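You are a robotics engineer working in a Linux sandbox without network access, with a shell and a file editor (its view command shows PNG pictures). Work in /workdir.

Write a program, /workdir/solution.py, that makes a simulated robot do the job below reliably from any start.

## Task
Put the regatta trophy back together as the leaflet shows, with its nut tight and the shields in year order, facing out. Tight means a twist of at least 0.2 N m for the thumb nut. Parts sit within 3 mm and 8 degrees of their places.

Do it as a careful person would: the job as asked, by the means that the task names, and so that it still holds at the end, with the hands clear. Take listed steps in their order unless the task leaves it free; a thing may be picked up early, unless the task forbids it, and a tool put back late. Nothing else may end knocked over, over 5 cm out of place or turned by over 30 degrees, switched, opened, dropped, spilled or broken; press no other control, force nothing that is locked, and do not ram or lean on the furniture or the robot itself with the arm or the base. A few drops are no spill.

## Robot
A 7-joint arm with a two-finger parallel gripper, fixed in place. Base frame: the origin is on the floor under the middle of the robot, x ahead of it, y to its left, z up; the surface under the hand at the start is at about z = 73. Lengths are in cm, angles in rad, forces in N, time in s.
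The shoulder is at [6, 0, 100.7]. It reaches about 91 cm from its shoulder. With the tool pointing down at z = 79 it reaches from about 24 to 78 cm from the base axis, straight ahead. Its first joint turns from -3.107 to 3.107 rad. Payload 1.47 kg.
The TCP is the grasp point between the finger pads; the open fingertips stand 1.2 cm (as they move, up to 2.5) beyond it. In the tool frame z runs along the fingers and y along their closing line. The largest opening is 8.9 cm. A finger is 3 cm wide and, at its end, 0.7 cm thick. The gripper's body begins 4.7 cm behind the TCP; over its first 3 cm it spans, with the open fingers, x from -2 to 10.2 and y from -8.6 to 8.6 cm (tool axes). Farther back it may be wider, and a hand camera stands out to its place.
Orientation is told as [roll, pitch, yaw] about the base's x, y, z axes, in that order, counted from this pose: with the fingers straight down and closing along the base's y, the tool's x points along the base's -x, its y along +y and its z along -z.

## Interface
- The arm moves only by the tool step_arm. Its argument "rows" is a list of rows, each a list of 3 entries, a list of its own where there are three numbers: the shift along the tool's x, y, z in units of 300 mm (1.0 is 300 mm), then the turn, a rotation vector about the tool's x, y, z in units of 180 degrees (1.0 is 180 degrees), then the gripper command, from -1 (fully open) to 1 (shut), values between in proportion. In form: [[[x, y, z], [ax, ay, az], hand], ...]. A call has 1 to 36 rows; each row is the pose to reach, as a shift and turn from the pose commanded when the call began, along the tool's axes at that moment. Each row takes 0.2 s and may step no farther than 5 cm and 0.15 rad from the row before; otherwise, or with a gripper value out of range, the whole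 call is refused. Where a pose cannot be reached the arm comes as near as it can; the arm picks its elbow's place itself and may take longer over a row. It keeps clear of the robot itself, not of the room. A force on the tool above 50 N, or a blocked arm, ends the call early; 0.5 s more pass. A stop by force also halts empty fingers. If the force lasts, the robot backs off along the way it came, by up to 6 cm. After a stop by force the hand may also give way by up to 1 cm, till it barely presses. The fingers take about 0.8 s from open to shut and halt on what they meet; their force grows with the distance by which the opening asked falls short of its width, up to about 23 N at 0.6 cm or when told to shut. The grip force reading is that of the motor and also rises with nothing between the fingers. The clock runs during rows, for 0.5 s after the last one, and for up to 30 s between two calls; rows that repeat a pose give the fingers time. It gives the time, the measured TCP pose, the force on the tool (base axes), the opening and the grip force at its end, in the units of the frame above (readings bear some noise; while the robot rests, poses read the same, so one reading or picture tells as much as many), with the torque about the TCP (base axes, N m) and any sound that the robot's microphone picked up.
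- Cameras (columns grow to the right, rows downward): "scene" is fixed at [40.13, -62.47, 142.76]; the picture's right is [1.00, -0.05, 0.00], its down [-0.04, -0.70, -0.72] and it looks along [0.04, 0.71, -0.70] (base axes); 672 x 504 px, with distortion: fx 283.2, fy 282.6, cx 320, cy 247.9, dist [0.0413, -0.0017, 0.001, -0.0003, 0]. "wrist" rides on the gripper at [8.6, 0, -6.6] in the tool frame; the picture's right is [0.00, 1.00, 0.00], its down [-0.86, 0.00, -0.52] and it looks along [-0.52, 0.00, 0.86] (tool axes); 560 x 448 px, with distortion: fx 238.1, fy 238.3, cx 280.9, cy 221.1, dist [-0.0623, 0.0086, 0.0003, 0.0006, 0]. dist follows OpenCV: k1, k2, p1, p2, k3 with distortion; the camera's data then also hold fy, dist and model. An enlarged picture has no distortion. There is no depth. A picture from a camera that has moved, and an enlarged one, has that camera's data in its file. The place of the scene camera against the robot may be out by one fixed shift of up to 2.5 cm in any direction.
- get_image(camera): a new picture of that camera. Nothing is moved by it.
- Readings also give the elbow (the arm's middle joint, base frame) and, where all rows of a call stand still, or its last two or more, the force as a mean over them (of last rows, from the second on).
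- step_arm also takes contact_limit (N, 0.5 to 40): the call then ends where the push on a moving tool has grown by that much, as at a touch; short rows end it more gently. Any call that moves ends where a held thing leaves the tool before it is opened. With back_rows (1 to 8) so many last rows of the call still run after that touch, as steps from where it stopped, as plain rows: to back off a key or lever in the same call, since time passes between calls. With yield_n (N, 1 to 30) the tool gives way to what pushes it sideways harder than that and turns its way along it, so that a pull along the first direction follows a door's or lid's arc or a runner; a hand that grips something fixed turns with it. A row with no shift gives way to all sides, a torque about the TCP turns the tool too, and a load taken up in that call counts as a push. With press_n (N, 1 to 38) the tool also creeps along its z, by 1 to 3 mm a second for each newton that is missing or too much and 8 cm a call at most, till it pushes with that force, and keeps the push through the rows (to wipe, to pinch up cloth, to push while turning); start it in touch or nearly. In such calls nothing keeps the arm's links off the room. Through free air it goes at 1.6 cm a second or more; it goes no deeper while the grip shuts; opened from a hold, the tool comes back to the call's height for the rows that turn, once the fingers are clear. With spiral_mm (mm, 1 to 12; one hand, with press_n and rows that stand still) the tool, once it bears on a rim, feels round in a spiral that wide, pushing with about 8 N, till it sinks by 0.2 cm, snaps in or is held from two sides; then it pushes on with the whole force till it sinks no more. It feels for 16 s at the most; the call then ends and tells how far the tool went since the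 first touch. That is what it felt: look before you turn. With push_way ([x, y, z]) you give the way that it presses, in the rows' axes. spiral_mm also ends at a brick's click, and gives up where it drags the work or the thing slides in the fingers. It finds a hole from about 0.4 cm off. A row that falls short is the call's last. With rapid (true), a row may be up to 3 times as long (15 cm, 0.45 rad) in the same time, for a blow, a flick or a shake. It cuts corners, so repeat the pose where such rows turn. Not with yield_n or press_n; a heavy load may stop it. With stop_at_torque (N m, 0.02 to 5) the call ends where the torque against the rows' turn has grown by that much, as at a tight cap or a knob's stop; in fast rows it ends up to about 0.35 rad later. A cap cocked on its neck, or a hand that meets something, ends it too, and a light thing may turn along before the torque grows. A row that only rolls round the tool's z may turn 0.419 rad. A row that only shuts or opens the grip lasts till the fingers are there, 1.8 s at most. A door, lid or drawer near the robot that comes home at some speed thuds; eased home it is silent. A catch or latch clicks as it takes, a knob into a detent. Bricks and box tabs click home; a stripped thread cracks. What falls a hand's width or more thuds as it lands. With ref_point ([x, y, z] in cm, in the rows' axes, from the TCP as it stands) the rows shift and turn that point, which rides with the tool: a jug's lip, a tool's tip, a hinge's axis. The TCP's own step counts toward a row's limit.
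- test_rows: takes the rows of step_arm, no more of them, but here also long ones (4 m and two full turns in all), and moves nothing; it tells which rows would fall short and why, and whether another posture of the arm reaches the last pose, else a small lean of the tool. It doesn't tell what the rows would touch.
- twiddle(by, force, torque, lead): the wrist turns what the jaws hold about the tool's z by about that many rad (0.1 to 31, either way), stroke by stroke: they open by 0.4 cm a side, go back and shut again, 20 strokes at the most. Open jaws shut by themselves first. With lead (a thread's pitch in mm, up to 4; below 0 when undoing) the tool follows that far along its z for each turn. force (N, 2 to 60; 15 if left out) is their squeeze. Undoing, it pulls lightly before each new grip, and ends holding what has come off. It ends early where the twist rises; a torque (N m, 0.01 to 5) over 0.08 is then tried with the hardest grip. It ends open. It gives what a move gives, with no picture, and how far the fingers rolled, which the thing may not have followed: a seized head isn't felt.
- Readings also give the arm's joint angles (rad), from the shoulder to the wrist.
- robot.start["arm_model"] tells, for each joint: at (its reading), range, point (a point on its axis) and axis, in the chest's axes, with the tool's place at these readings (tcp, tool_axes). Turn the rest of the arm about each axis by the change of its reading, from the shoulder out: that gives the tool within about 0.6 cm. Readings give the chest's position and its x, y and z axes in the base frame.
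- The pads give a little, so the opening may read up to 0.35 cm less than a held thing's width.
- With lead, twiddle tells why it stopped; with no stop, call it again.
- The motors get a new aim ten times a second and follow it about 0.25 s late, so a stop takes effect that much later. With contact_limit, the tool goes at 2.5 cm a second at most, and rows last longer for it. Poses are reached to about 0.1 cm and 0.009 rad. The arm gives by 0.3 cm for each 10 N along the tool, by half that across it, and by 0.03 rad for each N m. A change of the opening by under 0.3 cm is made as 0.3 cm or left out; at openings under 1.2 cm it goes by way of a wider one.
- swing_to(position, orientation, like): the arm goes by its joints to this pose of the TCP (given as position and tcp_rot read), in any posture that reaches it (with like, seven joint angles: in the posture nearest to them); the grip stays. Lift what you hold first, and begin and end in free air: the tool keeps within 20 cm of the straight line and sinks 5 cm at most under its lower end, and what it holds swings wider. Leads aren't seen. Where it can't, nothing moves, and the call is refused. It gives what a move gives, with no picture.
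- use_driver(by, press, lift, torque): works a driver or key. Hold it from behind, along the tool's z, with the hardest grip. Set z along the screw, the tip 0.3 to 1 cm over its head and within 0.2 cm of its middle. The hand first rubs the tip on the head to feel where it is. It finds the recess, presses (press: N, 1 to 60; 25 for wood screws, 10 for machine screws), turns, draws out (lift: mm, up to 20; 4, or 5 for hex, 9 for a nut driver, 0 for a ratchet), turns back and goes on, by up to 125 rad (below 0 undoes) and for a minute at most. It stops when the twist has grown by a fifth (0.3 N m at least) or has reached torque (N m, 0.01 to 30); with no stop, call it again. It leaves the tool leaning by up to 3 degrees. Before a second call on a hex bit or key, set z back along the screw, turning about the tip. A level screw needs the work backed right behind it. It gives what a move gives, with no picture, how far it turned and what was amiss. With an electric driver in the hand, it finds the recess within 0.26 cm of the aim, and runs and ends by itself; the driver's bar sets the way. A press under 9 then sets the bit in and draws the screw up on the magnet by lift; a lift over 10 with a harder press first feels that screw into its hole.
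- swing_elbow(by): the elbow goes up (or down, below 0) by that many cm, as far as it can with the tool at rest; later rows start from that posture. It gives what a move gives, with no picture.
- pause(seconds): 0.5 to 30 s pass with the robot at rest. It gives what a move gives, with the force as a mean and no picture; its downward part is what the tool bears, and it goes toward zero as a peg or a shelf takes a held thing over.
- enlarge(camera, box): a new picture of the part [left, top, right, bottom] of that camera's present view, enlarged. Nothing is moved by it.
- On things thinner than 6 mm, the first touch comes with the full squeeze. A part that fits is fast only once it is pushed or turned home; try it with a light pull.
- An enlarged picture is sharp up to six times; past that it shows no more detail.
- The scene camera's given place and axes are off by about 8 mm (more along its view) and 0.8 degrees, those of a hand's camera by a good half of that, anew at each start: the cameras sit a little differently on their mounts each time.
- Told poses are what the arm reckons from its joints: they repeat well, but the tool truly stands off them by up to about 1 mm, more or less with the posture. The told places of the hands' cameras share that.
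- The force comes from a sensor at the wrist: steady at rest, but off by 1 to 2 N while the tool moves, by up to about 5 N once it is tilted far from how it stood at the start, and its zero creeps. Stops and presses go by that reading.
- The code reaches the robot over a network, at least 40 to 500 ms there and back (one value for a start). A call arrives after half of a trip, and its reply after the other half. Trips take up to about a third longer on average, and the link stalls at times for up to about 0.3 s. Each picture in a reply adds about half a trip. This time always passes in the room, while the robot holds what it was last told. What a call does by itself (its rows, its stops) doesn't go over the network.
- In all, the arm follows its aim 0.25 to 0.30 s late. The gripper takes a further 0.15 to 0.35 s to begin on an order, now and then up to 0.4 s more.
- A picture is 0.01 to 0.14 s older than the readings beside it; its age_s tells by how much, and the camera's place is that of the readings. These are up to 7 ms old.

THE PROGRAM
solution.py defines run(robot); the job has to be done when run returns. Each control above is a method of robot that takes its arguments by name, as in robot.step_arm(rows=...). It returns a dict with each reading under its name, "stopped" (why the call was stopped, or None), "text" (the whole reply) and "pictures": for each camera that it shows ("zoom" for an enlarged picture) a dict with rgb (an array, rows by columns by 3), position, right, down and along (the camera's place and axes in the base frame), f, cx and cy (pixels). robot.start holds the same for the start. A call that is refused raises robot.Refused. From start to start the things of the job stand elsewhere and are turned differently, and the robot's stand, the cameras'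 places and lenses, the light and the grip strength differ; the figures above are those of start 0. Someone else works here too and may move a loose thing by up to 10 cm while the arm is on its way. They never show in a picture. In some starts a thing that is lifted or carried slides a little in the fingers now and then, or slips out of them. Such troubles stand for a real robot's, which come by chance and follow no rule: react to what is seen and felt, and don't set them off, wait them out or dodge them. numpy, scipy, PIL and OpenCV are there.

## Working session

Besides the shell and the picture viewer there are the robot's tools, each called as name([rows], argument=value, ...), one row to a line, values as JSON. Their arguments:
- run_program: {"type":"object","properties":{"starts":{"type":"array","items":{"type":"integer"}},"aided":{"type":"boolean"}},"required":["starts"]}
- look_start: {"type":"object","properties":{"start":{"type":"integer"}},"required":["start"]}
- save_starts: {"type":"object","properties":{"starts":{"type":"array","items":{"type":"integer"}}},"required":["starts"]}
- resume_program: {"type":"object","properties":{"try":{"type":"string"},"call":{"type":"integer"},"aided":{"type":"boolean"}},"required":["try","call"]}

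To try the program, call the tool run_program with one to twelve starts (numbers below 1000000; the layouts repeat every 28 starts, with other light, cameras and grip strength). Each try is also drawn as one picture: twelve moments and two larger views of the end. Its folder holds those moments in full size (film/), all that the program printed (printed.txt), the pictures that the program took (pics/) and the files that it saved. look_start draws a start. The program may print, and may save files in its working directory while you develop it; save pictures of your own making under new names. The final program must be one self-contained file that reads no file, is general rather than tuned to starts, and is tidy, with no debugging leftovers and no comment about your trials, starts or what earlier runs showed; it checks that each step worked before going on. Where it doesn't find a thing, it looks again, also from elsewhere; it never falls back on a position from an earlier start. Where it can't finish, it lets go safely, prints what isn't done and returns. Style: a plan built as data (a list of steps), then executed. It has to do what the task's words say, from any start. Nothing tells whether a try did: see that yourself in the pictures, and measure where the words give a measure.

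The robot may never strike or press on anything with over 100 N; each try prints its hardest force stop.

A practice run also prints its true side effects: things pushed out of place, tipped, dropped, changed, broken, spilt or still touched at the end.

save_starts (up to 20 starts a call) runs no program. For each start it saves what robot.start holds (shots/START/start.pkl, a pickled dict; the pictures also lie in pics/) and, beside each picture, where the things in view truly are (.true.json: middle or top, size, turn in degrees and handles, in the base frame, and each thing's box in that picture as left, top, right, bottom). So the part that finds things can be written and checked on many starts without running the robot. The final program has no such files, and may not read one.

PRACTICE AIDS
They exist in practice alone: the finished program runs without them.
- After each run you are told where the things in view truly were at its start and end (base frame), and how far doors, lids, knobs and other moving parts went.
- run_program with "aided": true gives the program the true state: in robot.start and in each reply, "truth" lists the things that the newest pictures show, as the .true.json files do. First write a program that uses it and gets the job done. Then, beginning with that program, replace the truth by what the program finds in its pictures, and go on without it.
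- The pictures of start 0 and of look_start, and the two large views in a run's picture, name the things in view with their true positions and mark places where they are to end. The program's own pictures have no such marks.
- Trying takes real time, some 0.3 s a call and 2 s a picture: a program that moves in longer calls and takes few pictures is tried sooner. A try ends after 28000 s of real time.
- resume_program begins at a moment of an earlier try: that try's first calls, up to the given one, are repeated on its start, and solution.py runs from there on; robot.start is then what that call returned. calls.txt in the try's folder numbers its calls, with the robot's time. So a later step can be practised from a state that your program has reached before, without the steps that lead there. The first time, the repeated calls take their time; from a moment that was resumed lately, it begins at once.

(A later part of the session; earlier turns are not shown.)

```bash
cd /workdir && cat src/d_parts.py src/e_view.py
```

```text
# ---------------------------------------------------------------- the hand

def fingertips(width):
    """How far the fingertips stand beyond the TCP at this opening."""
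    return float(np.sqrt(5.5 ** 2 - (width / 2 - 0.9) ** 2) - 3.0)


@lru_cache(maxsize=None)
def fingers(width):
    """The fingers at this opening, and the palm."""
    inner, tip = width / 2, fingertips(width)
    pad = plate([(-1.3, tip), (1.3, tip), (1.6, tip - 0.3), (1.6, tip - 3.9), (-1.6, tip - 3.9),
                 (-1.6, tip - 0.3)], 0.35) + (0, inner + 0.35, 0)
    back = box(0.85, (inner + 0.7, inner + 1.35), (tip - 4.0, tip - 1.0))
    link = np.vstack([box(1.3, (inner + 0.4, inner + 1.6), (tip - 4.9, tip - 3.9)),
                      box(1.3, (1.4, 2.8), (-6.5, -6.0))])
    knuckle = np.vstack([box(0.7, (inner + 0.9, inner + 1.6), (tip - 4.9, tip - 3.9)),
                         box(0.7, (inner + 1.6, min(inner + 5.2, 8.6)), (tip - 8.2, tip - 5.7))])
    return Shape([solid * (1, side, 1) for solid in (pad, back, link, knuckle) for side in (1, -1)]
                 + [box(2.1, 4.8, (-7.0, -4.7))], spacing=0.4)


GRIPPER = Shape([np.vstack([oblong(0, 0, 2.1, 4.8, -4.7), oblong(0, 0, 2.5, 5.1, -7.0),
                            oblong(0, 0, 3.7, 4.3, -15.5)]),
                 turned((4.0, -15.5), (4.8, -26.0), count=12),
                 box((-5.5, -3.2), 1.7, (-12.4, -8.1)),
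                 box(1.0, 5.5, (-17.5, -15.5)),
                 plate([(7.2, -7.5), (9.6, -6.1), (11.3, -8.9), (8.9, -10.3)], 1.4),
                 plate([(3.3, -12.0), (3.9, -12.9), (8.6, -9.4), (8.0, -8.5)], 0.6)], spacing=0.6)

# A grip is the tool's pose in a thing's frame and the width there.  Its slack tells how far the
# thing is likely to be off in the fingers, along and about the tool's three axes.
Grip = namedtuple("Grip", "tool width cost slack")
BY_FACES = (0.06, 0.02, 0.06, 0.005, 0.008, 0.008)
BY_SIDES = (0.08, 0.04, 0.08, 0.01, 0.015, 0.015)
BY_EDGES = (0.2, 0.2, 0.2, 0.04, 0.04, 0.04)
LEANS = np.radians((0, 15, 25, 35, 45, -15, -33))
OVER = np.radians((-35, 45, 55))  # leans of the grips that turn a thing over by a right angle
THIN = 1.2  # a part that is narrower than this between the fingers shows the camera only its edge


def pinch(x, y, low, width, yaw, lean, setback=0.0):
    """The tool's pose with the pads' middle over x, y and their lowest point at `low`.

    The setback moves the pads toward the side that the hand leans to.
    """
    height = low + 1.6 * np.cos(lean) + 1.6 * abs(np.sin(lean)) - 0.12 * abs(np.sin(2 * lean))
    pads = tool_pose((np.sign(lean) * setback, 0, height), 0, lean)
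    return upright(x, y, 0, yaw) @ pads @ pose((0, 0, 1.6 - fingertips(width)))


def pinches(x, low, width, yaws=(0, np.pi), cost=0.0, leans=LEANS):
    return [Grip(pinch(x, 0, low, width, yaw, lean), width, cost, BY_FACES if width < THIN else BY_SIDES)
            for yaw in yaws for lean in leans]


# ---------------------------------------------------------------- the things

# A sort of thing.  Its origin is where it bears on what carries it, and its rests are the poses in
# which it can lie on level ground.  A round one is the same however it is turned about its z.  The
# sag is how it tips under its own weight within the play of a slot.
Kind = namedtuple("Kind", "shape rests grips round sag", defaults=((np.eye(4),), (), False, np.eye(4)))


def ring(profile, hole, low):
    top, radius = profile[-1][1], max(radius for radius, _ in profile)
    shape = Shape([turned(*profile)], [(circle(hole, top, 24), UP), (circle(hole, 0, 24), -UP)], spacing=0.15)
    rests = [np.eye(4), pose((-top / 2, 0, radius), (0, np.pi / 2, 0))]
    if len(profile) > 2:
        rests.append(pose((0, 0, top), (np.pi, 0, 0)))
    over = [Grip(inverse(rest) @ pinch(0, 0, 0.15, 2 * radius, 0, lean, max(2.4 - radius, 0)),
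                 2 * radius, 0.8, BY_SIDES) for rest in rests[::2] for lean in OVER]
    return Kind(shape, rests, pinches(0, low, 2 * radius, [0]) + over, True)


def flat(shape, grips, heights, others, sag=0.0):
    """A part that stands in a slot, or lies on either side.

    Lying, it is taken by its edges: across it at one of the heights, to be stood up, or along one
    of the other lines (a height on its axis and an angle), to be laid down elsewhere.
    """
    hull = ConvexHull(shape.vertices)
    sides = np.diff(shape.vertices[hull.simplices], axis=1)
    areas = np.linalg.norm(np.cross(sides[:, 0], sides[:, 1]), axis=1)
    holds = [(height, np.pi * (lean < 0), lean) for height in heights for lean in OVER]
    holds += [(height, angle + yaw, lean) for height, angle in others for yaw in (0, np.pi) for lean in (0, 0.45)]
    rests, grips = [], list(grips)
    for side in (1, -1):
        *normal, offset = hull.equations[np.argmax(areas * (side * hull.equations[:, 1] > 0.9))]
        up = -np.array(normal)
        ahead = unit(UP - up[2] * up)
        rest = pose((0, 0, -offset))
        rest[:3, :3] = ahead, np.cross(up, ahead), up
        rests.append(rest)
        for height, yaw, lean in holds:
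            place = (*apply(rest, (0, 0, height))[:2], 0.06)
            setback = 1.45 * (abs(np.sin(lean)) - np.cos(lean))
            x, y, z = apply(inverse(pinch(*place, 0.0, yaw, lean, setback)) @ rest, shape.points).T
            between = y[(np.abs(x) < 1.5) & (z < fingertips(0.0))]
            width, middle = round(np.ptp(between), 1), (between.max() + between.min()) / 2
            tool = pinch(*place, width, yaw, lean, setback) @ pose((0, middle, 0))
            grips.append(Grip(inverse(rest) @ tool, width, 1.0 + 0.1 * (height != heights[0]), BY_EDGES))
    return Kind(shape, rests, grips, sag=pose(turn=(0, sag, 0)))


def rod(start, end, radius):
    """A round bar between two points of the x-z plane."""
    (x, z), (far_x, far_z) = start, end
    lie = pose((x, 0, z), (0, np.arctan2(far_x - x, far_z - z), 0))
    return apply(lie, turned((radius, 0), (radius, np.hypot(far_x - x, far_z - z)), count=20))


def tab(half_width, depth):
    return np.vstack([box(half_width, 0.2, (0.15 - depth, 0)), oblong(0, 0, half_width, 0.1, -depth)])


DECK = np.array([(x, side * y, 2.6) for side in (1, -1) for x, y in
                 ((-10.9, 0), (-8.8, 1.23), (-6.05, 2.12), (-2.5, 2.63), (1.55, 2.79), (5.5, 2.59), (9.25, 2.07))])
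KEEL = DECK * (0.84, 0.675, 0) + (0.43, 0, 0)
SHEET = pose((0, -9.6, 0), (np.arctan2(26.5, 15.1), 0, 0))  # the leaflet's printed face

PLINTH = Kind(Shape([np.vstack([oblong(0, 0, 11.8, 6.3, 0), oblong(0, 0, 11.2, 5.7, 3.4)]),
                     np.vstack([box(0.39, 0.39, (3.4, 13.0)), oblong(0, 0, 0.29, 0.29, 13.25)]) + (0, 0.7, 0),
                     turned((0.3, 13.25), (0.3, 14.35), (0.2, 14.5), count=20) + (0, 0.7, 0)],
                    [(oblong(4.2 * i, -4.5, 1.24, 0.36, 3.4), UP) for i in range(-2, 3)], spacing=0.2))
STRIP = Kind(Shape([box(14.0, 2.5, (0, 2.0))]))
BLOCK = Kind(Shape([box(10.5, 4.5, (0, 4.4))]))
LEAFLET = Kind(Shape([apply(SHEET, box(21.0, (0, 30.5), (-0.1, 0)))],
                     [(apply(SHEET, oblong(12.6, 4.75, 6.5, 3.4, 0)), SHEET[:3, 2])], spacing=0.5))
FURNITURE = Kind(Shape([box((-70, 130), (4.0, 30), (18.0, 23.5)),  # in the leaflet's frame: window sill,
                        box((12, 42), (5.5, 24), (23, 64)),  # the cup on it,
                        box((-130, 130), (21, 30), (0, 64))], spacing=2.0))  # wall
CLUTTER = Kind(Shape([box((-130, -44), (-18.5, 21), (0, 7.5)),  # likewise, all the room that till boxes may take,
                      box((-130, -54), (-11, 21), (0, 15)),  # their aerials,
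                      box((-130, -58), (0, 21), (0, 45)),  # their notice,
                      box((56, 130), (-45, 21), (0, 17))], spacing=2.0))  # and bottles
TIER = ring([(2.9, 0), (2.9, 1.2), (2.6, 1.8)], 0.62, 0.1)
BELL = ring([(2.3, 0), (2.3, 0.9), (1.4, 1.6)], 0.62, 0.05)
COLUMN = ring([(1.3, 0), (1.3, 2.6)], 0.62, 1.1)
DISC = ring([(1.7, 0), (2.5, 0.4), (2.5, 1.2)], 0.62, 0.3)
NUT = ring([(0.8, 0), (1.35, 0.4), (1.35, 1.4)], 0.33, 0.35)
HULL = Kind(Shape([np.vstack([DECK, KEEL])],
                  [(oblong(x, 0, half_x, half_y, 2.6), UP) for x, half_x, half_y in
                   ((-6.0, 0.85, 0.26), (-2.9, 0.76, 0.26), (0, 0.48, 0.48), (7.6, 0.85, 0.26))], spacing=0.15),
            grips=pinches(0.6, 0.8, 5.5))
SHIELD = flat(Shape([plate([(-1.1, 0), (1.1, 0), (1.7, 1.0), (1.7, 3.2), (-1.7, 3.2), (-1.7, 1.0)], 0.19),
                     tab(1.1, 1.2)], spacing=0.12),
              pinches(0, 0.5, 0.4) + pinches(0, 1.0, 0.4, cost=0.2), (2.6, 1.9), [(2.1, 0), (1.0, np.pi / 2)])
RUDDER = flat(Shape([box(1.05, 0.48, (0, 1.57)), rod((-1.05, 0.92), (-3.6, 1.19), 0.18), tab(0.8, 4.0)],
                    spacing=0.12),
              pinches(0, 0.3, 1.0) + pinches(0, 0.6, 1.0, cost=0.6),
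              (1.19,), [(1.19, 0), (-2.2, 0), (-1.2, np.pi / 2)])
MAINSAIL = flat(Shape([box(0.89, 0.38, (0, 0.38)), turned((0.29, 0.38), (0.29, 13.45), (0.1, 13.7), count=20),
                       rod((0.29, 2.2), (8.15, 2.2), 0.17), tab(0.7, 2.2),
                       plate([(0.29, 2.36), (7.86, 2.36), (5.05, 8.02), (0.84, 13.03), (0.29, 13.03)], 0.145)],
                      spacing=0.15),
                pinches(2.2, 7.3, 0.3, leans=LEANS[:1]) + pinches(2.8, 7.3, 0.3, leans=LEANS[1:]),
                (6.5, 2.3), [(6.5, 0), (-1.7, 0)], sag=0.033)
JIB = flat(Shape([box(0.97, 0.38, (0, 0.38)), tab(0.8, 2.2),
                  plate([(-0.85, 0.38), (0.85, 0.38), (1.9, 1.3), (1.9, 10.05), (-4.0, 1.3)], 0.15)], spacing=0.15),
           pinches(-0.2, 3.8, 0.3) + pinches(0, 5.0, 0.3, cost=0.1) + pinches(0.4, 7.3, 0.3, cost=0.5),
           (1.45, 4.0), [(1.45, 0), (-1.7, 0)])
PILLAR = Kind(Shape([turned((8.0, -30.0), (8.0, 10.0), count=12)], spacing=3.0))  # the arm's own, up to its shoulder

# A hue is the log of red and of blue over green.
ENAMELS = {"red shield": (1.15, -0.45), "white shield": (0.18, -0.18), "blue shield": (0.0, 0.45),
           "yellow shield": (0.38, -1.9), "green shield": (-0.3, -0.85)}
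HUES = ENAMELS | {"round tier": (0.1, -0.1), "bell foot": (0.1, -0.15), "column": (-0.15, 0.55),
                  "sea disc": (-1.1, -0.1), "thumb nut": (0.33, -0.95)}
STRIP_SLOTS = [upright(5.6 * i, 0, 2.0) for i in range(-2, 3)]
RIG = {"rudder": (RUDDER, upright(1.42, -3.05, 4.4)),  # what stands in the block, and in which slot
       "mainsail": (MAINSAIL, upright(-8.15, 2.9, 4.4)), "jib": (JIB, upright(7.95, 2.95, 4.4))}
LOOSE = {"plinth": PLINTH, "leaflet": LEAFLET, "block": BLOCK, "strip": STRIP, "hull": HULL, "sea disc": DISC,
         "round tier": TIER, "bell foot": BELL, "column": COLUMN, "thumb nut": NUT}
HALF_TURN = upright(yaw=np.pi)


class Thing(Frame):
    """One thing in the room, where it is believed to be."""

    def __init__(self, name, kind, local=np.eye(4), parent=None):
        super().__init__(local, parent)
        self.name, self.kind, self.shape, self.hue = name, kind, kind.shape, HUES.get(name)

    @property
    def corners(self):
        return apply(self.pose, self.shape.vertices)

    @property
    def middle(self):
        return apply(self.pose, self.shape.middle)

    @property
    def standing(self):
        return self.pose[2, 2] > 0.9

    @property
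    def held(self):
        return not isinstance(self.chain[-1], Thing)


# ---------------------------------------------------------------- pictures

EDGE = 0.03  # the slope of log brightness, per pixel, that half counts as an edge


class View(Frame):
    """A picture and its camera.  `mount` is how the camera truly sits against its told pose."""

    def __init__(self, picture, mount, hand=(), things=()):
        told = np.eye(4)
        axes = np.array([picture["right"], picture["down"], picture["along"]]).T
        told[:3, :3], told[:3, 3] = Rotation.from_matrix(axes).as_matrix(), picture["position"]
        super().__init__(told)
        self.mount, self.hand, self.things = mount, hand, things
        self.rgb = np.ascontiguousarray(picture["rgb"])
        self.tone = cv2.GaussianBlur(np.log(self.rgb.astype(np.float32) + 25), (0, 0), 0.8)
        self.size = np.array(self.rgb.shape[1::-1])
        self.focal = np.array([picture["f"], picture.get("fy", picture["f"])])
        self.centre = np.array([picture["cx"], picture["cy"]])
        self.dist = picture.get("dist")

    @property
    def camera(self):
        return self.local @ self.mount.local

    @property
    def eye(self):
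        return self.camera[:3, 3]

    def project(self, points, camera=None):
        q = apply(inverse(self.camera if camera is None else camera), points)
        flat = q[..., :2] / np.maximum(q[..., 2:], 0.3 * np.abs(q[..., :2]).max(-1, keepdims=True) + 1e-6)
        if self.dist is not None:
            r2 = (flat ** 2).sum(-1, keepdims=True)
            flat = flat * (1 + self.dist[0] * r2 + self.dist[1] * r2 ** 2)
        return flat * self.focal + self.centre

    def shows(self, points, own=None):
        """Which of these points are in the picture with nothing known before them."""
        pixels = self.project(points)
        free = ((pixels >= 3) & (pixels <= self.size - 4)).all(1)
        screens = [(shape, T, -0.05 if own and own.held else 0.12) for shape, T in self.hand]
        screens += [(thing.shape, thing.pose, -0.02) for thing in self.things if thing is not own]
        for shape, T, margin in screens:
            back = inverse(T)
            free[free] = ~shape.hides(apply(back, points[free]), apply(back, self.eye), margin)
        return free

    def open_part(self, skipped):
        """A mask of the picture without the hand and the known things, but for those skipped."""
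        mask = np.ones(self.rgb.shape[:2], np.float32)
        screens = list(self.hand) + [(thing.shape, thing.pose) for thing in self.things if thing not in skipped]
        for shape, T in screens:
            for corners in shape.corners:
                rim = cv2.convexHull(self.project(apply(T, corners)).round().astype(np.int32))
                cv2.fillConvexPoly(mask, rim, 0.0)
        return cv2.erode(mask, np.ones((5, 5)), borderValue=0)

    def pixel_size(self, point):
        return float(np.linalg.norm(point - self.eye) / self.focal[0])

    @staticmethod
    def read(image, pixels):
        pixels = pixels.astype(np.float32)
        return cv2.remap(image, pixels[..., 0], pixels[..., 1], cv2.INTER_LINEAR,
                         borderMode=cv2.BORDER_REPLICATE)

    def tones(self, thing, points):
        """The log colours at those of a thing's points that show."""
        points = apply(thing.pose, points)
        points = points[self.shows(points)]
        if not len(points):
            return np.zeros((0, 3))
        return np.log(self.read(self.rgb, self.project(points)[None])[0] + 5.0)

    def hue(self, thing, points):
        """The hue at a thing's points; None if too few show."""
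        tones = self.tones(thing, points)
        return np.median(tones[:, ::2] - tones[:, 1:2], axis=0) if len(tones) > len(points) / 3 else None

    def face(self, shield):
        """Of the shield's side that shows: how strongly it is lettered, its sign along y, and its hue; or None."""
        sight = unit(apply(inverse(shield.pose), self.eye) - shield.shape.middle)
        side = np.sign(sight[1])
        rows = np.array([[(x, 0.2 * side, z) for x in np.linspace(-1.1, 1.1, 31)] for z in np.arange(1.1, 3, 0.15)])
        hue, lines = self.hue(shield, np.vstack(rows[:3])), [self.tones(shield, row) for row in rows[2:]]
        ripples = sorted(detrend(line[:, :2].mean(1)).std() for line in lines if len(line) > 24)
        return (ripples[-3], side, hue) if abs(sight[1]) > 0.2 and len(ripples) > 7 and hue is not None else None

    def outline(self, thing):
        """The thing's edge points that show, their weights, pixels and normals in the picture."""
        shape, T = thing.shape, thing.pose
        index = shape.seen_from(apply(inverse(T), self.eye))
        index = index[self.shows(apply(T, shape.points[index]), thing)]
        points = apply(T, shape.points[index])
        pixels = self.project(points)
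        along = self.project(points + 0.01 * shape.along[index] @ T[:3, :3].T) - pixels
        length = np.minimum(np.linalg.norm(along, axis=1) * shape.lengths[index] / 0.01, 8.0)
        return points, length / 4, pixels, unit(along)[:, ::-1] * (1, -1)

    def edges_near(self, pixels, normals, reach):
        """For each pixel, how far along its normal the likeliest edge lies, and how clear it is."""
        offsets = np.arange(-int(2 * reach) - 2, int(2 * reach) + 2.1, 0.5)
        sideways = normals[:, ::-1] * (1, -1)
        line = pixels[:, None] + offsets[None, :, None] * normals[:, None]
        profile = sum(self.read(self.tone, line + s * sideways[:, None]) for s in (-2, 0, 2)) / 3
        slope = np.linalg.norm(profile[:, 4:] - profile[:, :-4], axis=2) / 2
        offsets = offsets[3:-3]
        before, here, after = slope[:, :-2], slope[:, 1:-1], slope[:, 2:]
        strength = here ** 2 / (here ** 2 + EDGE ** 2)
        merit = ((here >= before) & (here > after)) * strength * here ** 0.25 \
            * np.exp(-0.5 * (offsets / reach) ** 2)
        rows, best = np.arange(len(pixels)), merit.argmax(1)
        a, b, c = before[rows, best], here[rows, best], after[rows, best]
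        fine = 0.25 * (a - c) / np.minimum(a - 2 * b + c, -1e-9)
        return offsets[best] + np.clip(fine, -0.25, 0.25), strength[rows, best] * (merit[rows, best] > 0)

    def support(self, thing, across=False):
        """The share of the thing's visible edges that the picture bears out; or of those that run across it."""
        points, weight, pixels, normals = self.outline(thing)
        if len(points) < 6:
            return 0.0
        if across:
            weight = weight * normals[:, 1] ** 4
        reach = max(1.2, 0.05 / self.pixel_size(points.mean(0)))
        offset, clear = self.edges_near(pixels, normals, reach)
        return float((weight * clear * np.exp(-0.5 * (offset / reach) ** 2)).sum() / (weight.sum() + 0.1 + 2 * across))


def support(views, things):
    """The mean support for these things, by how much of them each view shows."""
    pairs = [(view.support(thing), view.outline(thing)[1].sum() ** 0.5) for view in views for thing in things]
    shares, weights = np.array(pairs).reshape(-1, 2).T
    return float(shares @ weights / (weights.sum() + 0.3))


def fit(sights, slack, reaches=(0.4, 0.25, 0.15, 0.08, 0.05, 0.05)):
    """Moves frames so that the things' edges fall on the edges in the pictures.

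    sights lists (view, thing) pairs.  slack gives, for each frame that may move, how far it is
    likely to be from its home along and about its three axes.
    """
    frames = list(slack)
    stiffness = np.concatenate([1 / np.square(slack[frame]) for frame in frames])
    for distance in reaches:
        strays = [inverse(frame.home) @ frame.local for frame in frames]
        normal = np.diag(stiffness)
        pull = -stiffness * np.concatenate([np.r_[D[:3, 3], turn_of(D)] for D in strays])
        for view, thing in sights:
            points, weight, pixels, normals = view.outline(thing)
            if len(points) < 4:
                continue
            reach = max(1.5, distance / view.pixel_size(points.mean(0)))
            offset, clear = view.edges_near(pixels, normals, reach)
            weight = weight * clear / (1 + (offset / reach) ** 2) ** 2 / (4 + reach ** 2 / 4)
            slope = np.stack([((view.project(points + nudge) - pixels) * normals).sum(1)
                              for nudge in 1e-3 * np.eye(3)], axis=1) / 1e-3
            movers = [(frame, frame.pose, 1) for frame in thing.chain]
            movers += [(view, view.local, -1), (view.mount, view.camera, -1)]
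            J = np.zeros((len(points), len(stiffness)))
            for frame, T, sign in movers:
                if frame in slack:
                    axes, k = T[:3, :3] @ strays[frames.index(frame)][:3, :3].T, 6 * frames.index(frame)
                    J[:, k:k + 6] = sign * np.c_[slope @ axes, np.cross(points - T[:3, 3], slope) @ axes]
            normal += J.T @ (J * weight[:, None])
            pull += J.T @ (weight * offset)
        for frame, D, step in zip(frames, strays, np.linalg.solve(normal, pull).reshape(-1, 6)):
            frame.local = frame.home @ pose(D[:3, 3] + step[:3], step[3:]) @ pose(turn=turn_of(D))


def scan(views, group, ground, span, spins, count, floor=None):
    """The likeliest places on level ground for a group of things, by their edges as seen from above.

    The things have to be put as if they stood on the origin.  `ground` is the pose of the middle
    of the area to search, `span` its half length and half width, and `floor` the thing whose top it
    is, if any.  Gives ground poses.
    """
    above, rows = 1000.0 * UP, []
    for thing in group:
        shape, T = thing.shape, thing.pose
        index = shape.seen_from(apply(inverse(T), above))
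        rows.append(np.c_[apply(T, shape.points[index]), shape.along[index] @ T[:2, :3].T, shape.lengths[index]])
    rows = np.vstack(rows)
    rows = rows[rows[:, 2] > -0.1]
    length = np.cumsum(rows[:, 5] * np.hypot(rows[:, 3], rows[:, 4]))
    rows = rows[np.searchsorted(length, (np.arange(100) + 0.5) * length[-1] / 100)]
    spots, ways = rows[:, 0] + 1j * rows[:, 1], np.angle(rows[:, 3] + 1j * rows[:, 4])
    radius = np.abs(spots).max()
    cell = float(np.clip(radius / 30, 0.2, 0.6))
    levels = np.round(rows[:, 2] / cell / 2) * cell * 2
    border = int(radius / cell) + 2
    across, down = (np.array(span) / cell).astype(int)
    x, y = np.meshgrid(np.arange(-across - border, across + border + 1), np.arange(-down - border, down + border + 1))
    plane = apply(ground, cell * np.stack([x, y, 0 * x], axis=-1))

    sums = {level: np.zeros(x.shape, np.complex64) for level in set(levels)}
    counts = {level: np.full(x.shape, 0.3, np.float32) for level in set(levels)}
    for view in views:
        blur = 0.4 * cell / view.pixel_size(np.r_[view.eye[:2], TABLE])
        picture = np.dstack([cv2.GaussianBlur(view.tone, (0, 0), blur), view.open_part(group + [floor])])
        for level in sums:
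            flat_view = view.read(picture, view.project(plane + level * UP))
            slopes = [cv2.Sobel(flat_view[..., :3], -1, i, 1 - i, scale=0.125) for i in (1, 0)]
            doubled = ((slopes[0] + 1j * slopes[1]) ** 2).sum(2)
            sums[level] += flat_view[..., 3] * doubled / (np.abs(doubled) + (2 * EDGE) ** 2)
            counts[level] += flat_view[..., 3]
    fields = {level: sums[level] / counts[level] for level in sums}

    peaks = []
    for yaw in np.linspace(0, 2 * np.pi, int(4 * radius / cell) if spins else 1, endpoint=False):
        score = np.zeros((2 * down + 1, 2 * across + 1), np.float32)
        for spot, way, level in zip(spots * np.exp(1j * yaw) / cell, ways + yaw, levels):
            i, j = border + round(spot.imag), border + round(spot.real)
            score -= (fields[level][i:i + 2 * down + 1, j:j + 2 * across + 1] * complex(np.exp(-2j * way))).real
        i, j = np.nonzero(score == cv2.dilate(score, np.ones((7, 7))))
        peaks += [(score[i[k], j[k]], upright(cell * (j[k] - across), cell * (i[k] - down), 0, yaw))
                  for k in np.argsort(-score[i, j])[:count]]
    places = []
    for _, T in sorted(peaks, key=lambda peak: -peak[0]):
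        if all(shift > 6 * cell or turn > 0.4 for shift, turn in (gap_between(T, other) for other in places)):
            places.append(T)
        if len(places) == count:
            break
    return [ground @ T for T in places]
```

```bash
cd /workdir && cat src/f_motion.py; cat lib.py dev_log.py t29.py; cat sum.sh; ls runs; ls runs/*021*start21* | head -80
```

```text
# ---------------------------------------------------------------- moving

Stance = namedtuple("Stance", "tool rise angles cost")  # the angles are those with the tool raised by `rise`


def opening(width):
    """How wide the jaws open for a part of this width."""
    return min(width + (1.4 if width < THIN else 1.0), 8.9)


def awkwardness(T):
    """How far a tool pose is from pointing straight down, in the ways that matter."""
    if T[2, 2] > -0.45 or abs(T[2, 1]) > 0.37:
        return np.inf
    return float(np.arccos(min(-T[2, 2], 1.0)) + 0.1 * (T[2, 0] < -0.1))


class Arm:
    """Moves the hand among the things whose places are known."""

    def __init__(self, robot):
        self.robot, self.linkage = robot, Linkage(robot.start)
        self.hand, self.bias, self.jaws = Frame(), np.eye(4), -1.0
        self.things = []
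        self.bounds = [Thing("pillar", PILLAR, pose(self.linkage.shoulder))]
        self.refused, self.leeway = [], 0.0
        self.load, self.load_width = None, 0.0
        self.note(robot.start)

    def note(self, reading):
        T = pose(reading["position"])
        T[:3, :3] = Rotation.from_euler("xyz", reading["tcp_rot"]).as_matrix()
        self.told = T @ DOWNWARD
        self.hand.put(self.told @ self.bias)
        self.reading, self.angles = reading, np.array(reading["joint angles"])
        self.width = round(max(reading["width"], 0.0), 1)

    def align(self, T):
        """Takes the hand to be at this pose, where the arm reckons a slightly different one."""
        self.bias = inverse(self.told) @ T
        self.hand.put(T)

    def call(self, control, **arguments):
        """Works one of the robot's controls.  Gives the reason if it was stopped."""
        try:
            self.note(getattr(self.robot, control)(**arguments))
        except self.robot.Refused as refusal:
            raise Refusal(f"refused: {refusal}") from None
        stopped = self.reading["stopped"]
        if self.load and ("left the tool" in (stopped or "") or self.reading["width"] < self.load_width / 2):
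            part, self.load = self.load, None
            part.put(part.pose)
            raise Missing(part, "has slipped out of the fingers")
        return stopped

    def move(self, T, step=3.0, **options):
        """Goes straight to a pose.  Gives the reason if it is stopped on the way."""
        while True:
            D = inverse(self.hand.pose) @ T
            shift, turn = D[:3, 3], turn_of(D)
            count = int(max(np.linalg.norm(shift) / step, np.linalg.norm(turn) / 0.1)) + 1
            parts = [min(k / count, 1.0) for k in range(1, count + 2)][:36]
            rows = [[list(part * shift / 30), list(part * turn / np.pi), self.jaws] for part in parts]
            stopped = self.call("step_arm", rows=rows, **options)
            if stopped or parts[-1] == 1.0 or gap_between(self.hand.pose, T)[0] > np.linalg.norm(shift) - 0.5:
                return stopped

    def reach(self, T, step=3.0, **options):
        """Goes straight to a pose, through what should be free air."""
        stopped = self.move(T, step, **options)
        if not stopped and gap_between(self.hand.pose, T)[0] > 0.3:
            stopped = self.move(T, step, **options)
        if stopped or gap_between(self.hand.pose, T)[0] > 0.6:
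            raise Trouble(f"the hand did not get there: {stopped}")

    def rise(self, height, step=3.0):
        self.move(raised(self.hand.pose, height), step)

    def set_jaws(self, width):
        self.jaws = float(np.clip(1 - (width - 0.07) / 4.44, -1, 1))
        self.call("step_arm", rows=[[[0, 0, 0], [0, 0, 0], self.jaws]] * 3)

    def cargo(self):
        """The held thing and its pose in the tool's frame; or None."""
        return self.load and (self.load, inverse(self.hand.pose) @ self.load.pose)

    def clearance(self, T, width, cargo=None, angles=None, skip=None, most=3.0):
        """The least gap between the room's things and the arm with its tool at T.

        Round a part that is skipped, the hand may feel its way into the clutter's room by the leeway.
        """
        leeway = self.leeway if skip else 0.0
        bodies = [(GRIPPER, T, 0.5), (fingers(round(width, 1)), T, 0.0)]
        if cargo:
            skip = cargo[0]
            bodies.append((skip.shape, T @ cargo[1], 0.0))
        standing = [(thing.shape, thing.pose, leeway * (thing.kind is CLUTTER))
                    for thing in self.bounds + self.things if thing is not skip and thing is not self.load]
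        for shape, A, spare in bodies:
            most = min(most, underside(shape, A) - TABLE - spare + 0.3)
            for other, B, give in standing:
                most = distance_between(shape, A, other, B, most + spare - give) - spare + give
        if angles is not None:
            elbow, wrist = self.linkage.forward(angles)[1][[3, 5]]
            links = np.vstack([np.linspace(elbow, wrist, 10), np.linspace(wrist, apply(T, -24.7 * UP), 3)])
            most = min(most, links[:, 2].min() - TABLE - 7.0)
            for other, B, _ in standing[1:]:
                most = other.distance(apply(inverse(B), links), most + 7.0) - 7.0
        return most

    def posture(self, T, rise, width, skip=None):
        """The best stance in which the arm gets to T and to `rise` above it; or None."""
        options = []
        for swivel in (0.0, 0.4, -0.4, 0.8, -0.8, 1.15, -1.15):
            low = self.linkage.solve(T, swivel)
            high = None if low is None else self.linkage.solve(raised(T, rise), swivel, low)
            ease = min(self.linkage.ease(low), self.linkage.ease(high))
            if ease > 0.1 and abs(high[6] - low[6]) < 1 and high[5] * low[5] > 0 \
                    and all(np.abs(high - other).max() > 0.15 for other in self.refused) \
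                    and self.clearance(T, width, None, low, skip, 1.0) > 0.1:
                cost = 3 * max(0.3 - ease, 0) + 0.5 * abs(swivel) + 0.02 * abs(high[6]) + 0.3 * (high[5] < 0)
                options.append(Stance(T, rise, high, cost))
            if options and ease > 0.3:
                break
        return min(options, key=lambda option: option.cost, default=None)

    def stance(self, T, width, cargo, least=0.2):
        """How the hand can come straight down on T, and go up again, with and without a part; or None."""
        part, hold = cargo
        if awkwardness(T) == np.inf:
            return None
        gap = self.clearance(T, width, skip=part, most=1.0)
        if gap < least or all(self.linkage.solve(T, swivel) is None for swivel in (0.0, 0.8)):
            return None
        over = apply(T @ hold, part.shape.vertices)[:, 2].max() - underside(fingers(round(width, 1)), T)
        hovers = []
        for rise in np.arange(1.5, 25, 1.5):
            gap = min(gap, self.clearance(raised(T, rise), width, skip=part, most=1.0))
            if gap < least:
                break
            room = self.clearance(raised(T, rise), width, cargo, most=2.0) if rise > max(over + 1.5, 4.0) else 0
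            if room > 0.6:
                hovers.append((rise, awkwardness(T) + 2 * max(0.45 - gap, 0) + 0.5 * (room < 1.3)))
            if room > 1.3:
                break
        for rise, cost in reversed(hovers):
            found = self.posture(T, rise, width, part)
            if found:
                return found._replace(cost=found.cost + cost)
        return None

    def cheapest(self, options, width, cargo, least):
        """Of options (cost, tool pose, label), the cheapest with a stance: its cost, stance and label."""
        best = np.inf, None, None
        for cost, T, label in sorted(options, key=lambda option: option[0] + awkwardness(option[1])):
            if cost + awkwardness(T) >= best[0] - 0.03:
                break
            stance = self.stance(T, width, cargo, least)
            if stance and cost + stance.cost < best[0]:
                best = cost + stance.cost, stance, label
        return best

    def retreat(self):
        """Goes straight up till the hand and its load are clear of all that is known."""
        if self.jaws == 1 and not self.load:
            self.set_jaws(opening(self.load_width))
        for height in np.arange(0, 22, 2.0):
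            if self.clearance(raised(self.hand.pose, height), self.width, self.cargo()) > 1.5:
                break
        self.rise(height + 1.0, 1.0)

    def aloft(self, angles, height):
        """A posture over the given one with hand and load that high above the table; or None."""
        T = self.linkage.forward(angles)[0]
        bodies = [(GRIPPER, T), (fingers(self.width), T)]
        if self.load:
            bodies.append((self.load.shape, T @ self.cargo()[1]))
        lowest = min(underside(*body) for body in bodies)
        if lowest >= TABLE + height:
            return angles
        inward = np.r_[unit(self.linkage.shoulder[:2] - T[:2, 3]), 0]
        for pull in (0, 4, -4, 8, -8, 12, 18):
            above = pose(pull * inward) @ raised(T, TABLE + height - lowest)
            found = self.linkage.solve(above, angles[2], angles)
            if found is not None:
                found[6] = np.clip(angles[6] + wrap(found[6] - angles[6]), -2.9, 2.9)
            if self.linkage.ease(found) > 0.1:
                return found
        return None

    def route(self, goal):
        """Postures that lead to the goal with room to spare on the way; a load is kept low."""
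        def room(angles):
            return self.clearance(self.linkage.forward(angles)[0], self.width, self.cargo(), angles)

        def legs(postures, length):
            for a, b in zip(postures, postures[1:]):
                count = int(np.ceil((np.abs(b - a) * (1, 1, 1, 1, 0.5, 0.5, 0.25)).max() / length))
                yield from np.linspace(a, b, count + 1)[1:]

        needed = 0.8 * min(room(self.angles), room(goal)) - 0.1
        nearby = gap_between(self.hand.pose, self.linkage.forward(goal)[0])[0] < 8
        for height in (0,) * nearby + (7, 11) * bool(self.load) + (17, 22, 27, 32, 37):
            postures = [self.angles, self.aloft(self.angles, height), self.aloft(goal, height), goal]
            if all(angles is not None for angles in postures) \
                    and all(room(angles) >= needed for angles in legs(postures, 0.03)):
                return list(legs(postures, 0.7))
        raise Trouble("no free way for the arm")

    def swing(self, angles, T):
        """Goes to a posture, with the tool at T; in short, wary moves where the robot will not swing."""
        turn = Rotation.from_matrix((T @ DOWNWARD)[:3, :3]).as_euler("xyz")
        try:
            stopped = self.call("swing_to", position=list(T[:3, 3]), orientation=list(turn), like=list(angles))
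        except Refusal:
            for between in np.linspace(self.angles, angles, 6)[1:-1]:
                self.reach(self.linkage.forward(between)[0], contact_limit=12)
            stopped = self.move(T, contact_limit=12)
        if stopped:
            raise Trouble(stopped)

    def travel(self, stance):
        """Goes through free air to the raised pose of a stance."""
        goal = raised(stance.tool, stance.rise)
        try:
            for angles in self.route(stance.angles)[:-1]:
                self.swing(angles, self.linkage.forward(angles)[0])
            self.swing(stance.angles, goal)
            self.reach(goal)
        except Missing:
            raise
        except Trouble:
            self.refused.append(stance.angles)
            raise

import glob, pickle, os, time, json, sys
for f in sorted(glob.glob('/workdir/src/[a-z]_*.py')):
    if 'h_job' in f and os.environ.get('NOJOB'): continue
    exec(compile(open(f).read(),f,'exec'))
from montage import montage
np.set_printoptions(precision=3,suppress=True,linewidth=170)
def load(f): return pickle.load(open(f,'rb'))
def draw(v,things,scale=1.0,gamma=0.75):
    im=((v.rgb[...,::-1]/255.)**gamma*255).astype(np.uint8)
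    im=cv2.resize(im,None,fx=scale,fy=scale,interpolation=cv2.INTER_CUBIC)
    for t in things:
        pts,w,px,n=v.outline(t)
        if not len(px): continue
        r=max(1.2,0.05/v.pixel_size(pts.mean(0)))
        off,cl=v.edges_near(px,n,r)
        for p,o,c in zip(px,off,cl):
            q=(p+0.5)*scale-0.5
            cv2.circle(im,(int(round(q[0]*16)),int(round(q[1]*16))),10,(0,255,0) if abs(o)<r and c>0.4 else (255,0,255),-1,cv2.LINE_AA,4)
    return im
class FakeRobot:
    class Refused(Exception): pass
    def __init__(s,start): s.start=load(f'/workdir/shots/{start%28}/start.pkl'); s.start.setdefault('stopped',None)
NAMES={'plinth':'trophy plinth','round tier':'round tier','bell foot':'bell foot','column':'column','sea disc':'sea disc','thumb nut':'thumb nut','hull':'boat hull'}
def truth_of(s):
    tr={}
    for f in glob.glob(f'/workdir/shots/{s%28}/pics/*.true.json'):
        cur={}
        for t in json.load(open(f))['things']: cur.setdefault(t['name'],[]).append(t)
        for n,v in cur.items():
            if len(v)>=len(tr.get(n,[])): tr[n]=v
    for f in glob.glob(f'/workdir/runs/015_start*/truth.pkl'):
        if int(f.split('_start')[1].split('/')[0])%28==s%28:
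            for n,v in load(f).items(): tr.setdefault(n,v)
    T=lambda n:upright(*tr[n][0]['centre'][:2],TABLE,np.radians(tr[n][0]['yaw']))
    out={k:T(n) for k,n in NAMES.items() if n in tr}
    if 'hull' in out: out['hull']=out['hull']@upright(0.73)
    out['block']=T('rudder')@upright(-0.14,3.05); ys=tr['year shield']
    out['strip']=T('shield strip') if 'shield strip' in tr else upright(*np.mean([y['centre'][:2] for y in ys],0),TABLE,np.radians(ys[0]['yaw']))
    if 'leaflet' in tr: out['leaflet']=T('leaflet')
    elif os.path.exists(f'/workdir/runs/014_start{s%28}/true.pkl'): out['leaflet']=load(f'/workdir/runs/014_start{s%28}/true.pkl')['leaflet']
    return out,tr
def sweeps(s,mount,things=(),key='pic'):
    ds=[load(f'/workdir/runs/015_start{s}/sweep{k}.pkl') for k in range(7)]
    return [View(d[key],mount,[(fingers(d['width']),d['hand'])],things) for d in ds]
SW=[122,123,135,113,120,127,131,114,124,139,125]
def restore(f):
    """job and views from a logged moment"""
    d=load(f); s=int(f.split('_start')[1].split('/')[0]); job=Job(FakeRobot(s)); job.eye.mount.put(d['mount']); job.arm.hand.put(d['hand']); job.arm.width=d['width']; job.arm.angles=d['angles']
    job.hold.put(d['hold'][0],job.arm.hand); job.hold.local=d['hold'][1]; job.arm.load_width=d['load_width']; job.scout.calibrated=True; job.grip=d.get('grip') and Grip(*d['grip']); job.eye.on_tool=d.get('on_tool',job.eye.on_tool)
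    for n,(home,local,par) in d['things'].items():
        t=job.things[n]; t.put(home,None if par is None else job.hold if par=='hold' else job.things[par]); t.local=local
        if par=='hold': job.arm.load=t
    job.arm.things[:]=[job.things[n] for n in d['known']]
    job.arm.bounds[1:]=[Thing('furniture',k,parent=job.things['leaflet']) for k in (FURNITURE,CLUTTER)]
    views=[View(p,job.eye.mount,[(fingers(w),h)],job.arm.things) for p,h,w,_ in d['views']]
    for v,x in zip(views,d['views']): v.truth=x[3]
    return job,views
def moment(run,s,n): return restore(glob.glob(f'/workdir/runs/{run:03d}_start{s}/{n:03d}_*.pkl')[0])


# ---- development hooks
import pickle, time, traceback
DEV = {"n": 0, "truth": {}, "calls": 0}
np.set_printoptions(precision=3, suppress=True, linewidth=170)
def draw(v, things, gamma=0.75):
    im = ((v.rgb[..., ::-1] / 255.) ** gamma * 255).astype(np.uint8).copy()
    for t in things:
        pts, w, px, n = v.outline(t)
        if not len(px): continue
        r = max(1.2, 0.05 / v.pixel_size(pts.mean(0)))
        off, cl = v.edges_near(px, n, r)
        for p, o, c in zip(px, off, cl):
            cv2.circle(im, (int(round(p[0] * 16)), int(round(p[1] * 16))), 10, (0, 255, 0) if abs(o) < r and c > 0.4 else (255, 0, 255), -1, cv2.LINE_AA, 4)
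    return im
def state():
    job = DEV["job"]
    return dict(call=DEV["calls"], mount=job.eye.mount.local, hand=job.arm.hand.pose, width=job.arm.width, hold=(job.hold.home, job.hold.local),
                on_tool=job.eye.on_tool, grip=job.grip and tuple(job.grip), known=[t.name for t in job.arm.things], angles=job.arm.angles, load_width=job.arm.load_width, tight=job.tight,
                things={t.name: (t.home, t.local, getattr(t.parent, "name", None if t.parent is None else "hold")) for t in job.things.values()})
def log(word, views, things, extra=""):
    DEV["n"] += 1
    name = f"{DEV['n']:03d}_{word}_{things[0].name.split()[0]}"
    t = things[0]; ims = []
    for v in views:
        im = draw(v, things); cv2.putText(im, name, (4, 14), 0, 0.5, (0, 255, 255), 1); ims.append(cv2.resize(im, (560, 448)))
    if ims: cv2.imwrite(name + ".jpg", np.hstack(ims[:3]))
    offs = [np.array(x["centre"]) - t.middle for v in views[-1:] for x in v.truth or [] if t.name.split()[-1] in x["name"] or t.name in x["name"]]
    if offs: extra += f" true-off {min(offs, key=np.linalg.norm).round(1)}"
    print(" ", name, "c", DEV["calls"], [round(support(views, [x]), 2) for x in things[:1] + things[:1][0].chain[1:][-1:] if isinstance(x, Thing)], extra)
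    pickle.dump(dict(state(), views=[(v.pic, v.told_hand, v.width, v.truth) for v in views]), open(name + ".pkl", "wb"))
def delta(f):
    D = inverse(f.home) @ f.local; return f"{D[:3,3].round(2)} {np.degrees(turn_of(D)).round(1)}"
class Spy:
    def __init__(s, r): s.r = r; s.start = r.start; s.Refused = r.Refused; s.take(r.start)
    def take(s, rep):
        cur = {}
        for t in rep.get("truth") or []: cur.setdefault(t["name"], []).append(t)
        for n, ts in cur.items():
            old = DEV["truth"].get(n); held = DEV.get("job") and DEV["job"].arm.load
            if old and n != "year shield" and np.linalg.norm(np.subtract(old[0]["centre"], ts[0]["centre"])) > 0.45 and not (held and (held.name.split()[-1] in n or held.name in n)):
                print("   MOVED", n, old[0]["centre"], ts[0]["centre"], old[0]["yaw"], ts[0]["yaw"], ts[0]["tilt"], "call", DEV["calls"])
        DEV["truth"].update(cur); DEV["last_truth"] = rep.get("truth")
        if rep.get("pictures"): DEV["pic"] = list(rep["pictures"].values())[0]
    def __getattr__(s, name):
        def call(**kw):
            try: rep = getattr(s.r, name)(**kw)
            except s.Refused as e: print("   REFUSED", name, str(e)[:150]); raise
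            finally: DEV["calls"] += 1
            s.take(rep)
            if rep["stopped"] or name == "twiddle" or "press_n" in kw or "heard" in rep["text"]:
                print("   ", name, "c", DEV["calls"], rep["position"], rep["ft_force"], "w", rep["width"], "spiral" * ("press_n" in kw), (rep["stopped"] or "")[:70], [l for l in rep["text"].split("\n") if l.startswith("heard")] or "")
            return rep
        return call
def wrap_method(cls, name, after=None, before=None):
    f = getattr(cls, name)
    def g(self, *a, **k):
        if before: before(self, *a, **k)
        try: out = f(self, *a, **k)
        except (Trouble, Defeat) as e:
            if after: after(self, e, *a, **k)
            raise
        if after: after(self, out, *a, **k)
        return out
    setattr(cls, name, g)
def on_look(eye, v, *a, **k):
    if isinstance(v, View): DEV["view"] = v; v.pic, v.told_hand, v.width, v.truth = DEV["pic"], eye.arm.hand.pose, eye.arm.width, DEV["last_truth"]
wrap_method(Eye, "look", on_look)
wrap_method(Scout, "confirm", lambda s, out, views, thing, *a, **k: log("MISS" if out else "conf", views, [thing] + [t for t in s.group(thing.chain[-1]) if t is not thing], delta(thing) if thing.parent else ""))
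wrap_method(Job, "refit_load", lambda j, out, *a, **k: log("held", [DEV["view"]], [j.arm.load], delta(j.hold) + f" w{j.arm.reading['width']}" + (f" home {j.hold.home[:3,3].round(2)} {np.degrees(turn_of(j.hold.home)).round(1)}" if gap_between(j.hold.home, np.eye(4))[0] > 0.25 or gap_between(j.hold.home, np.eye(4))[1] > 0.04 else "")))
def on_rank(s, out, views, thing, places):
    keep = thing.home, thing.local, thing.parent; thing.put(*out[0][1:])
    vs = sorted(views, key=lambda v: -v.outline(thing)[1].sum())
    log("rank", vs, s.group(thing), str([(round(m, 2), *Frame(T, p).pose[:3, 3].round(1).tolist(), round(T[2, 2], 1), p and p.name) for m, T, p in out[:3]]).replace("np.float64", ""))
    thing.home, thing.local, thing.parent = keep
wrap_method(Scout, "rank", on_rank)
wrap_method(Scout, "single_out", lambda s, out, thing, *a: print("  single_out", thing.name, out, thing.pose[:3, 3].round(1), thing.pose[2, :3].round(2)))
wrap_method(Scout, "calibrate", lambda s, out: print("  calibrated", out, delta(s.eye.mount), "c", DEV["calls"]))
def before_read(s, views, shields):
    for sh in shields: print("   face", sh.local[:3, 3].round(1), [f and (round(float(f[0]), 2), int(f[1]), f[2].round(2).tolist()) for f in (v.face(sh) for v in views)])
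plain_read = Scout.read_shields
Scout.read_shields = lambda s, views, shields: (before_read(s, views, shields), plain_read(views, shields))[1]
wrap_method(Eye, "centre", lambda e, out: print("   centre", e.on_tool[:3, 3].round(2), "bias", e.arm.bias[:3, 3].round(2)))
wrap_method(Job, "sound", lambda j, out, *a: print("   sounded", j.hold.local[:3, 3].round(2)))
wrap_method(Job, "drag", lambda j, out, part: print("  drag", part.name, out))
def lean(T): return round(float(np.degrees(np.arccos(min(1, -T[2, 2])))) * (1 if T[2, 0] > -0.01 else -1))
wrap_method(Job, "choose_grip", lambda j, out, step: isinstance(out, tuple) and out[0] and print("  grip w", out[0].width, "lean", lean(out[1].tool), "cost", round(out[1].cost, 2), "rise", out[1].rise, out[1].angles.round(1)))
wrap_method(Job, "choose_spot", lambda j, out, step, skip: isinstance(out, tuple) and print("  spot", out[0].base and out[0].base.name, out[0].seat[:3, 3].round(1), round(out[0].seat[2, 2], 1), "short", out[0].short, "lean", lean(out[1].tool), "cost", round(out[1].cost, 2), "rise", out[1].rise, out[1].angles.round(1)))
wrap_method(Job, "insert", lambda j, out, spot: j.arm.load and print("   inserted", j.offset(spot).round(2), j.arm.reading["ft_force"]))
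wrap_method(Job, "mount", before=lambda j, step: j.done(step) or print(step.part, "c", DEV["calls"], "t", j.arm.reading["clock"], "cpu", round(time.process_time())))
wrap_method(Job, "__init__", lambda j, out, robot: DEV.update(job=j))
clean_run = run
def front_view(job):
    plinth = job.things["plinth"]
    if plinth in job.arm.things and any(job.eye.visit(apply(plinth.pose, (0, -4.5, 5)), d, yaw_of(plinth.pose) + 1.57, (-0.2, -0.4, 0)) for d in (26, 32, 38)):
        v = job.eye.look(np.vstack([s.corners for s in job.scout.shields]), 2.0); job.scout.confirm([v], plinth); before_read(job.scout, [v], job.scout.shields)
        cv2.imwrite("front.png", v.rgb[..., ::-1])
def run(robot):
    try:
        clean_run(Spy(robot))
        if "front" in DEVOPT: front_view(DEV["job"])
    except Exception: traceback.print_exc(file=__import__("sys").stdout)
    print("END c", DEV["calls"], "t", DEV["job"].arm.reading["clock"], "cpu", round(time.process_time())); print(" " * 3000)
DEVOPT = {"front"}
from lib import *
ims=[]
for a in sys.argv[2:]:
    s,n=a.split(':'); f=glob.glob(f'runs/{int(sys.argv[1]):03d}_start{s}/{int(n):03d}_*.pkl')[0]; job,vs=restore(f); v=vs[-1]
    word=os.path.basename(f)[:-4].split('_')[2]; p=[t for t in job.things.values() if t.name.split()[0]==word][0]
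    print(a,p.name,p.middle.round(2),p.pose[2,:3].round(2),round(np.degrees(yaw_of(p.pose))),[(t['centre'],t.get('yaw'),t.get('tilt')) for t in v.truth or [] if 'centre' in t and np.linalg.norm(t['centre']-p.middle)<4])
    ims.append(draw(v,[p]))
montage(ims,min(3,len(ims)),'tmp/m.png')
#!/bin/bash
# sum.sh RUN: one block per start
for d in runs/$1_start*; do echo "== ${d#runs/}"; grep -h "faked\|sounded\|trying\|REFUSED\|Stop\|Not done\|together\|Traceback\|spiral\|drag" $d/printed.txt | sed 's/step_arm c [0-9]* .*spiral stopped.*sank.*/S+/; s/step_arm c [0-9]* .*spiral.*/S-/; s/overlap left.*//; s/faked slide//; s/; trying again//; s/sounded.*/snd/' | cut -c1-90 | tr '\n' '|' | sed 's/  */ /g'; echo; done
002_start1
004_start0
005_start0
006_start1
006_start10
006_start11
006_start17
006_start2
006_start23
006_start4
006_start8
007_start24
008_start24
009_start23
010_start0
011_start0
012_start0
012_start23
013_start1
013_start2
013_start23
013_start3
014_start1
014_start10
014_start11
014_start12
014_start13
014_start14
014_start4
014_start5
014_start6
014_start7
014_start8
014_start9
015_start113
015_start114
015_start120
015_start122
015_start123
015_start124
015_start125
015_start127
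015_start131
015_start135
015_start139
016_start0
016_start10
016_start12
016_start13
016_start4
016_start9
017_start0
017_start10
017_start12
017_start13
017_start4
017_start9
018_start1
018_start10
018_start12
018_start13
018_start14
018_start2
018_start3
018_start5
018_start6
018_start7
018_start8
018_start9
019_start11
019_start14
019_start15
019_start16
019_start18
019_start19
019_start20
019_start21
019_start22
019_start25
019_start26
019_start3
020_start11
020_start18
020_start20
020_start21
020_start23
020_start4
021_start0
021_start17
021_start21
021_start23
021_start24
021_start27
001_rank_plinth.jpg
001_rank_plinth.pkl
002_rank_leaflet.jpg
002_rank_leaflet.pkl
003_rank_block.jpg
003_rank_block.pkl
004_rank_strip.jpg
004_rank_strip.pkl
005_rank_strip.jpg
005_rank_strip.pkl
006_rank_hull.jpg
006_rank_hull.pkl
007_rank_sea.jpg
007_rank_sea.pkl
008_rank_round.jpg
008_rank_round.pkl
009_rank_bell.jpg
009_rank_bell.pkl
010_rank_column.jpg
010_rank_column.pkl
011_rank_thumb.jpg
011_rank_thumb.pkl
012_conf_strip.jpg
012_conf_strip.pkl
013_conf_blue.jpg
013_conf_blue.pkl
014_conf_blue.jpg
014_conf_blue.pkl
015_held_blue.jpg
015_held_blue.pkl
016_conf_plinth.jpg
016_conf_plinth.pkl
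017_held_blue.jpg
017_held_blue.pkl
018_conf_plinth.jpg
018_conf_plinth.pkl
019_held_blue.jpg
019_held_blue.pkl
020_conf_blue.jpg
020_conf_blue.pkl
021_conf_white.jpg
021_conf_white.pkl
022_conf_white.jpg
022_conf_white.pkl
023_held_white.jpg
023_held_white.pkl
024_conf_plinth.jpg
024_conf_plinth.pkl
025_held_white.jpg
025_held_white.pkl
026_conf_plinth.jpg
026_conf_plinth.pkl
027_held_white.jpg
027_held_white.pkl
028_conf_white.jpg
028_conf_white.pkl
029_conf_red.jpg
029_conf_red.pkl
030_conf_red.jpg
030_conf_red.pkl
031_conf_plinth.jpg
031_conf_plinth.pkl
032_held_red.jpg
032_held_red.pkl
033_conf_plinth.jpg
033_conf_plinth.pkl
034_held_red.jpg
034_held_red.pkl
035_conf_red.jpg
035_conf_red.pkl
036_conf_yellow.jpg
036_conf_yellow.pkl
037_conf_yellow.jpg
037_conf_yellow.pkl
038_rank_yellow.jpg
038_rank_yellow.pkl
039_rank_yellow.jpg
039_rank_yellow.pkl
040_conf_yellow.jpg
040_conf_yellow.pkl
```

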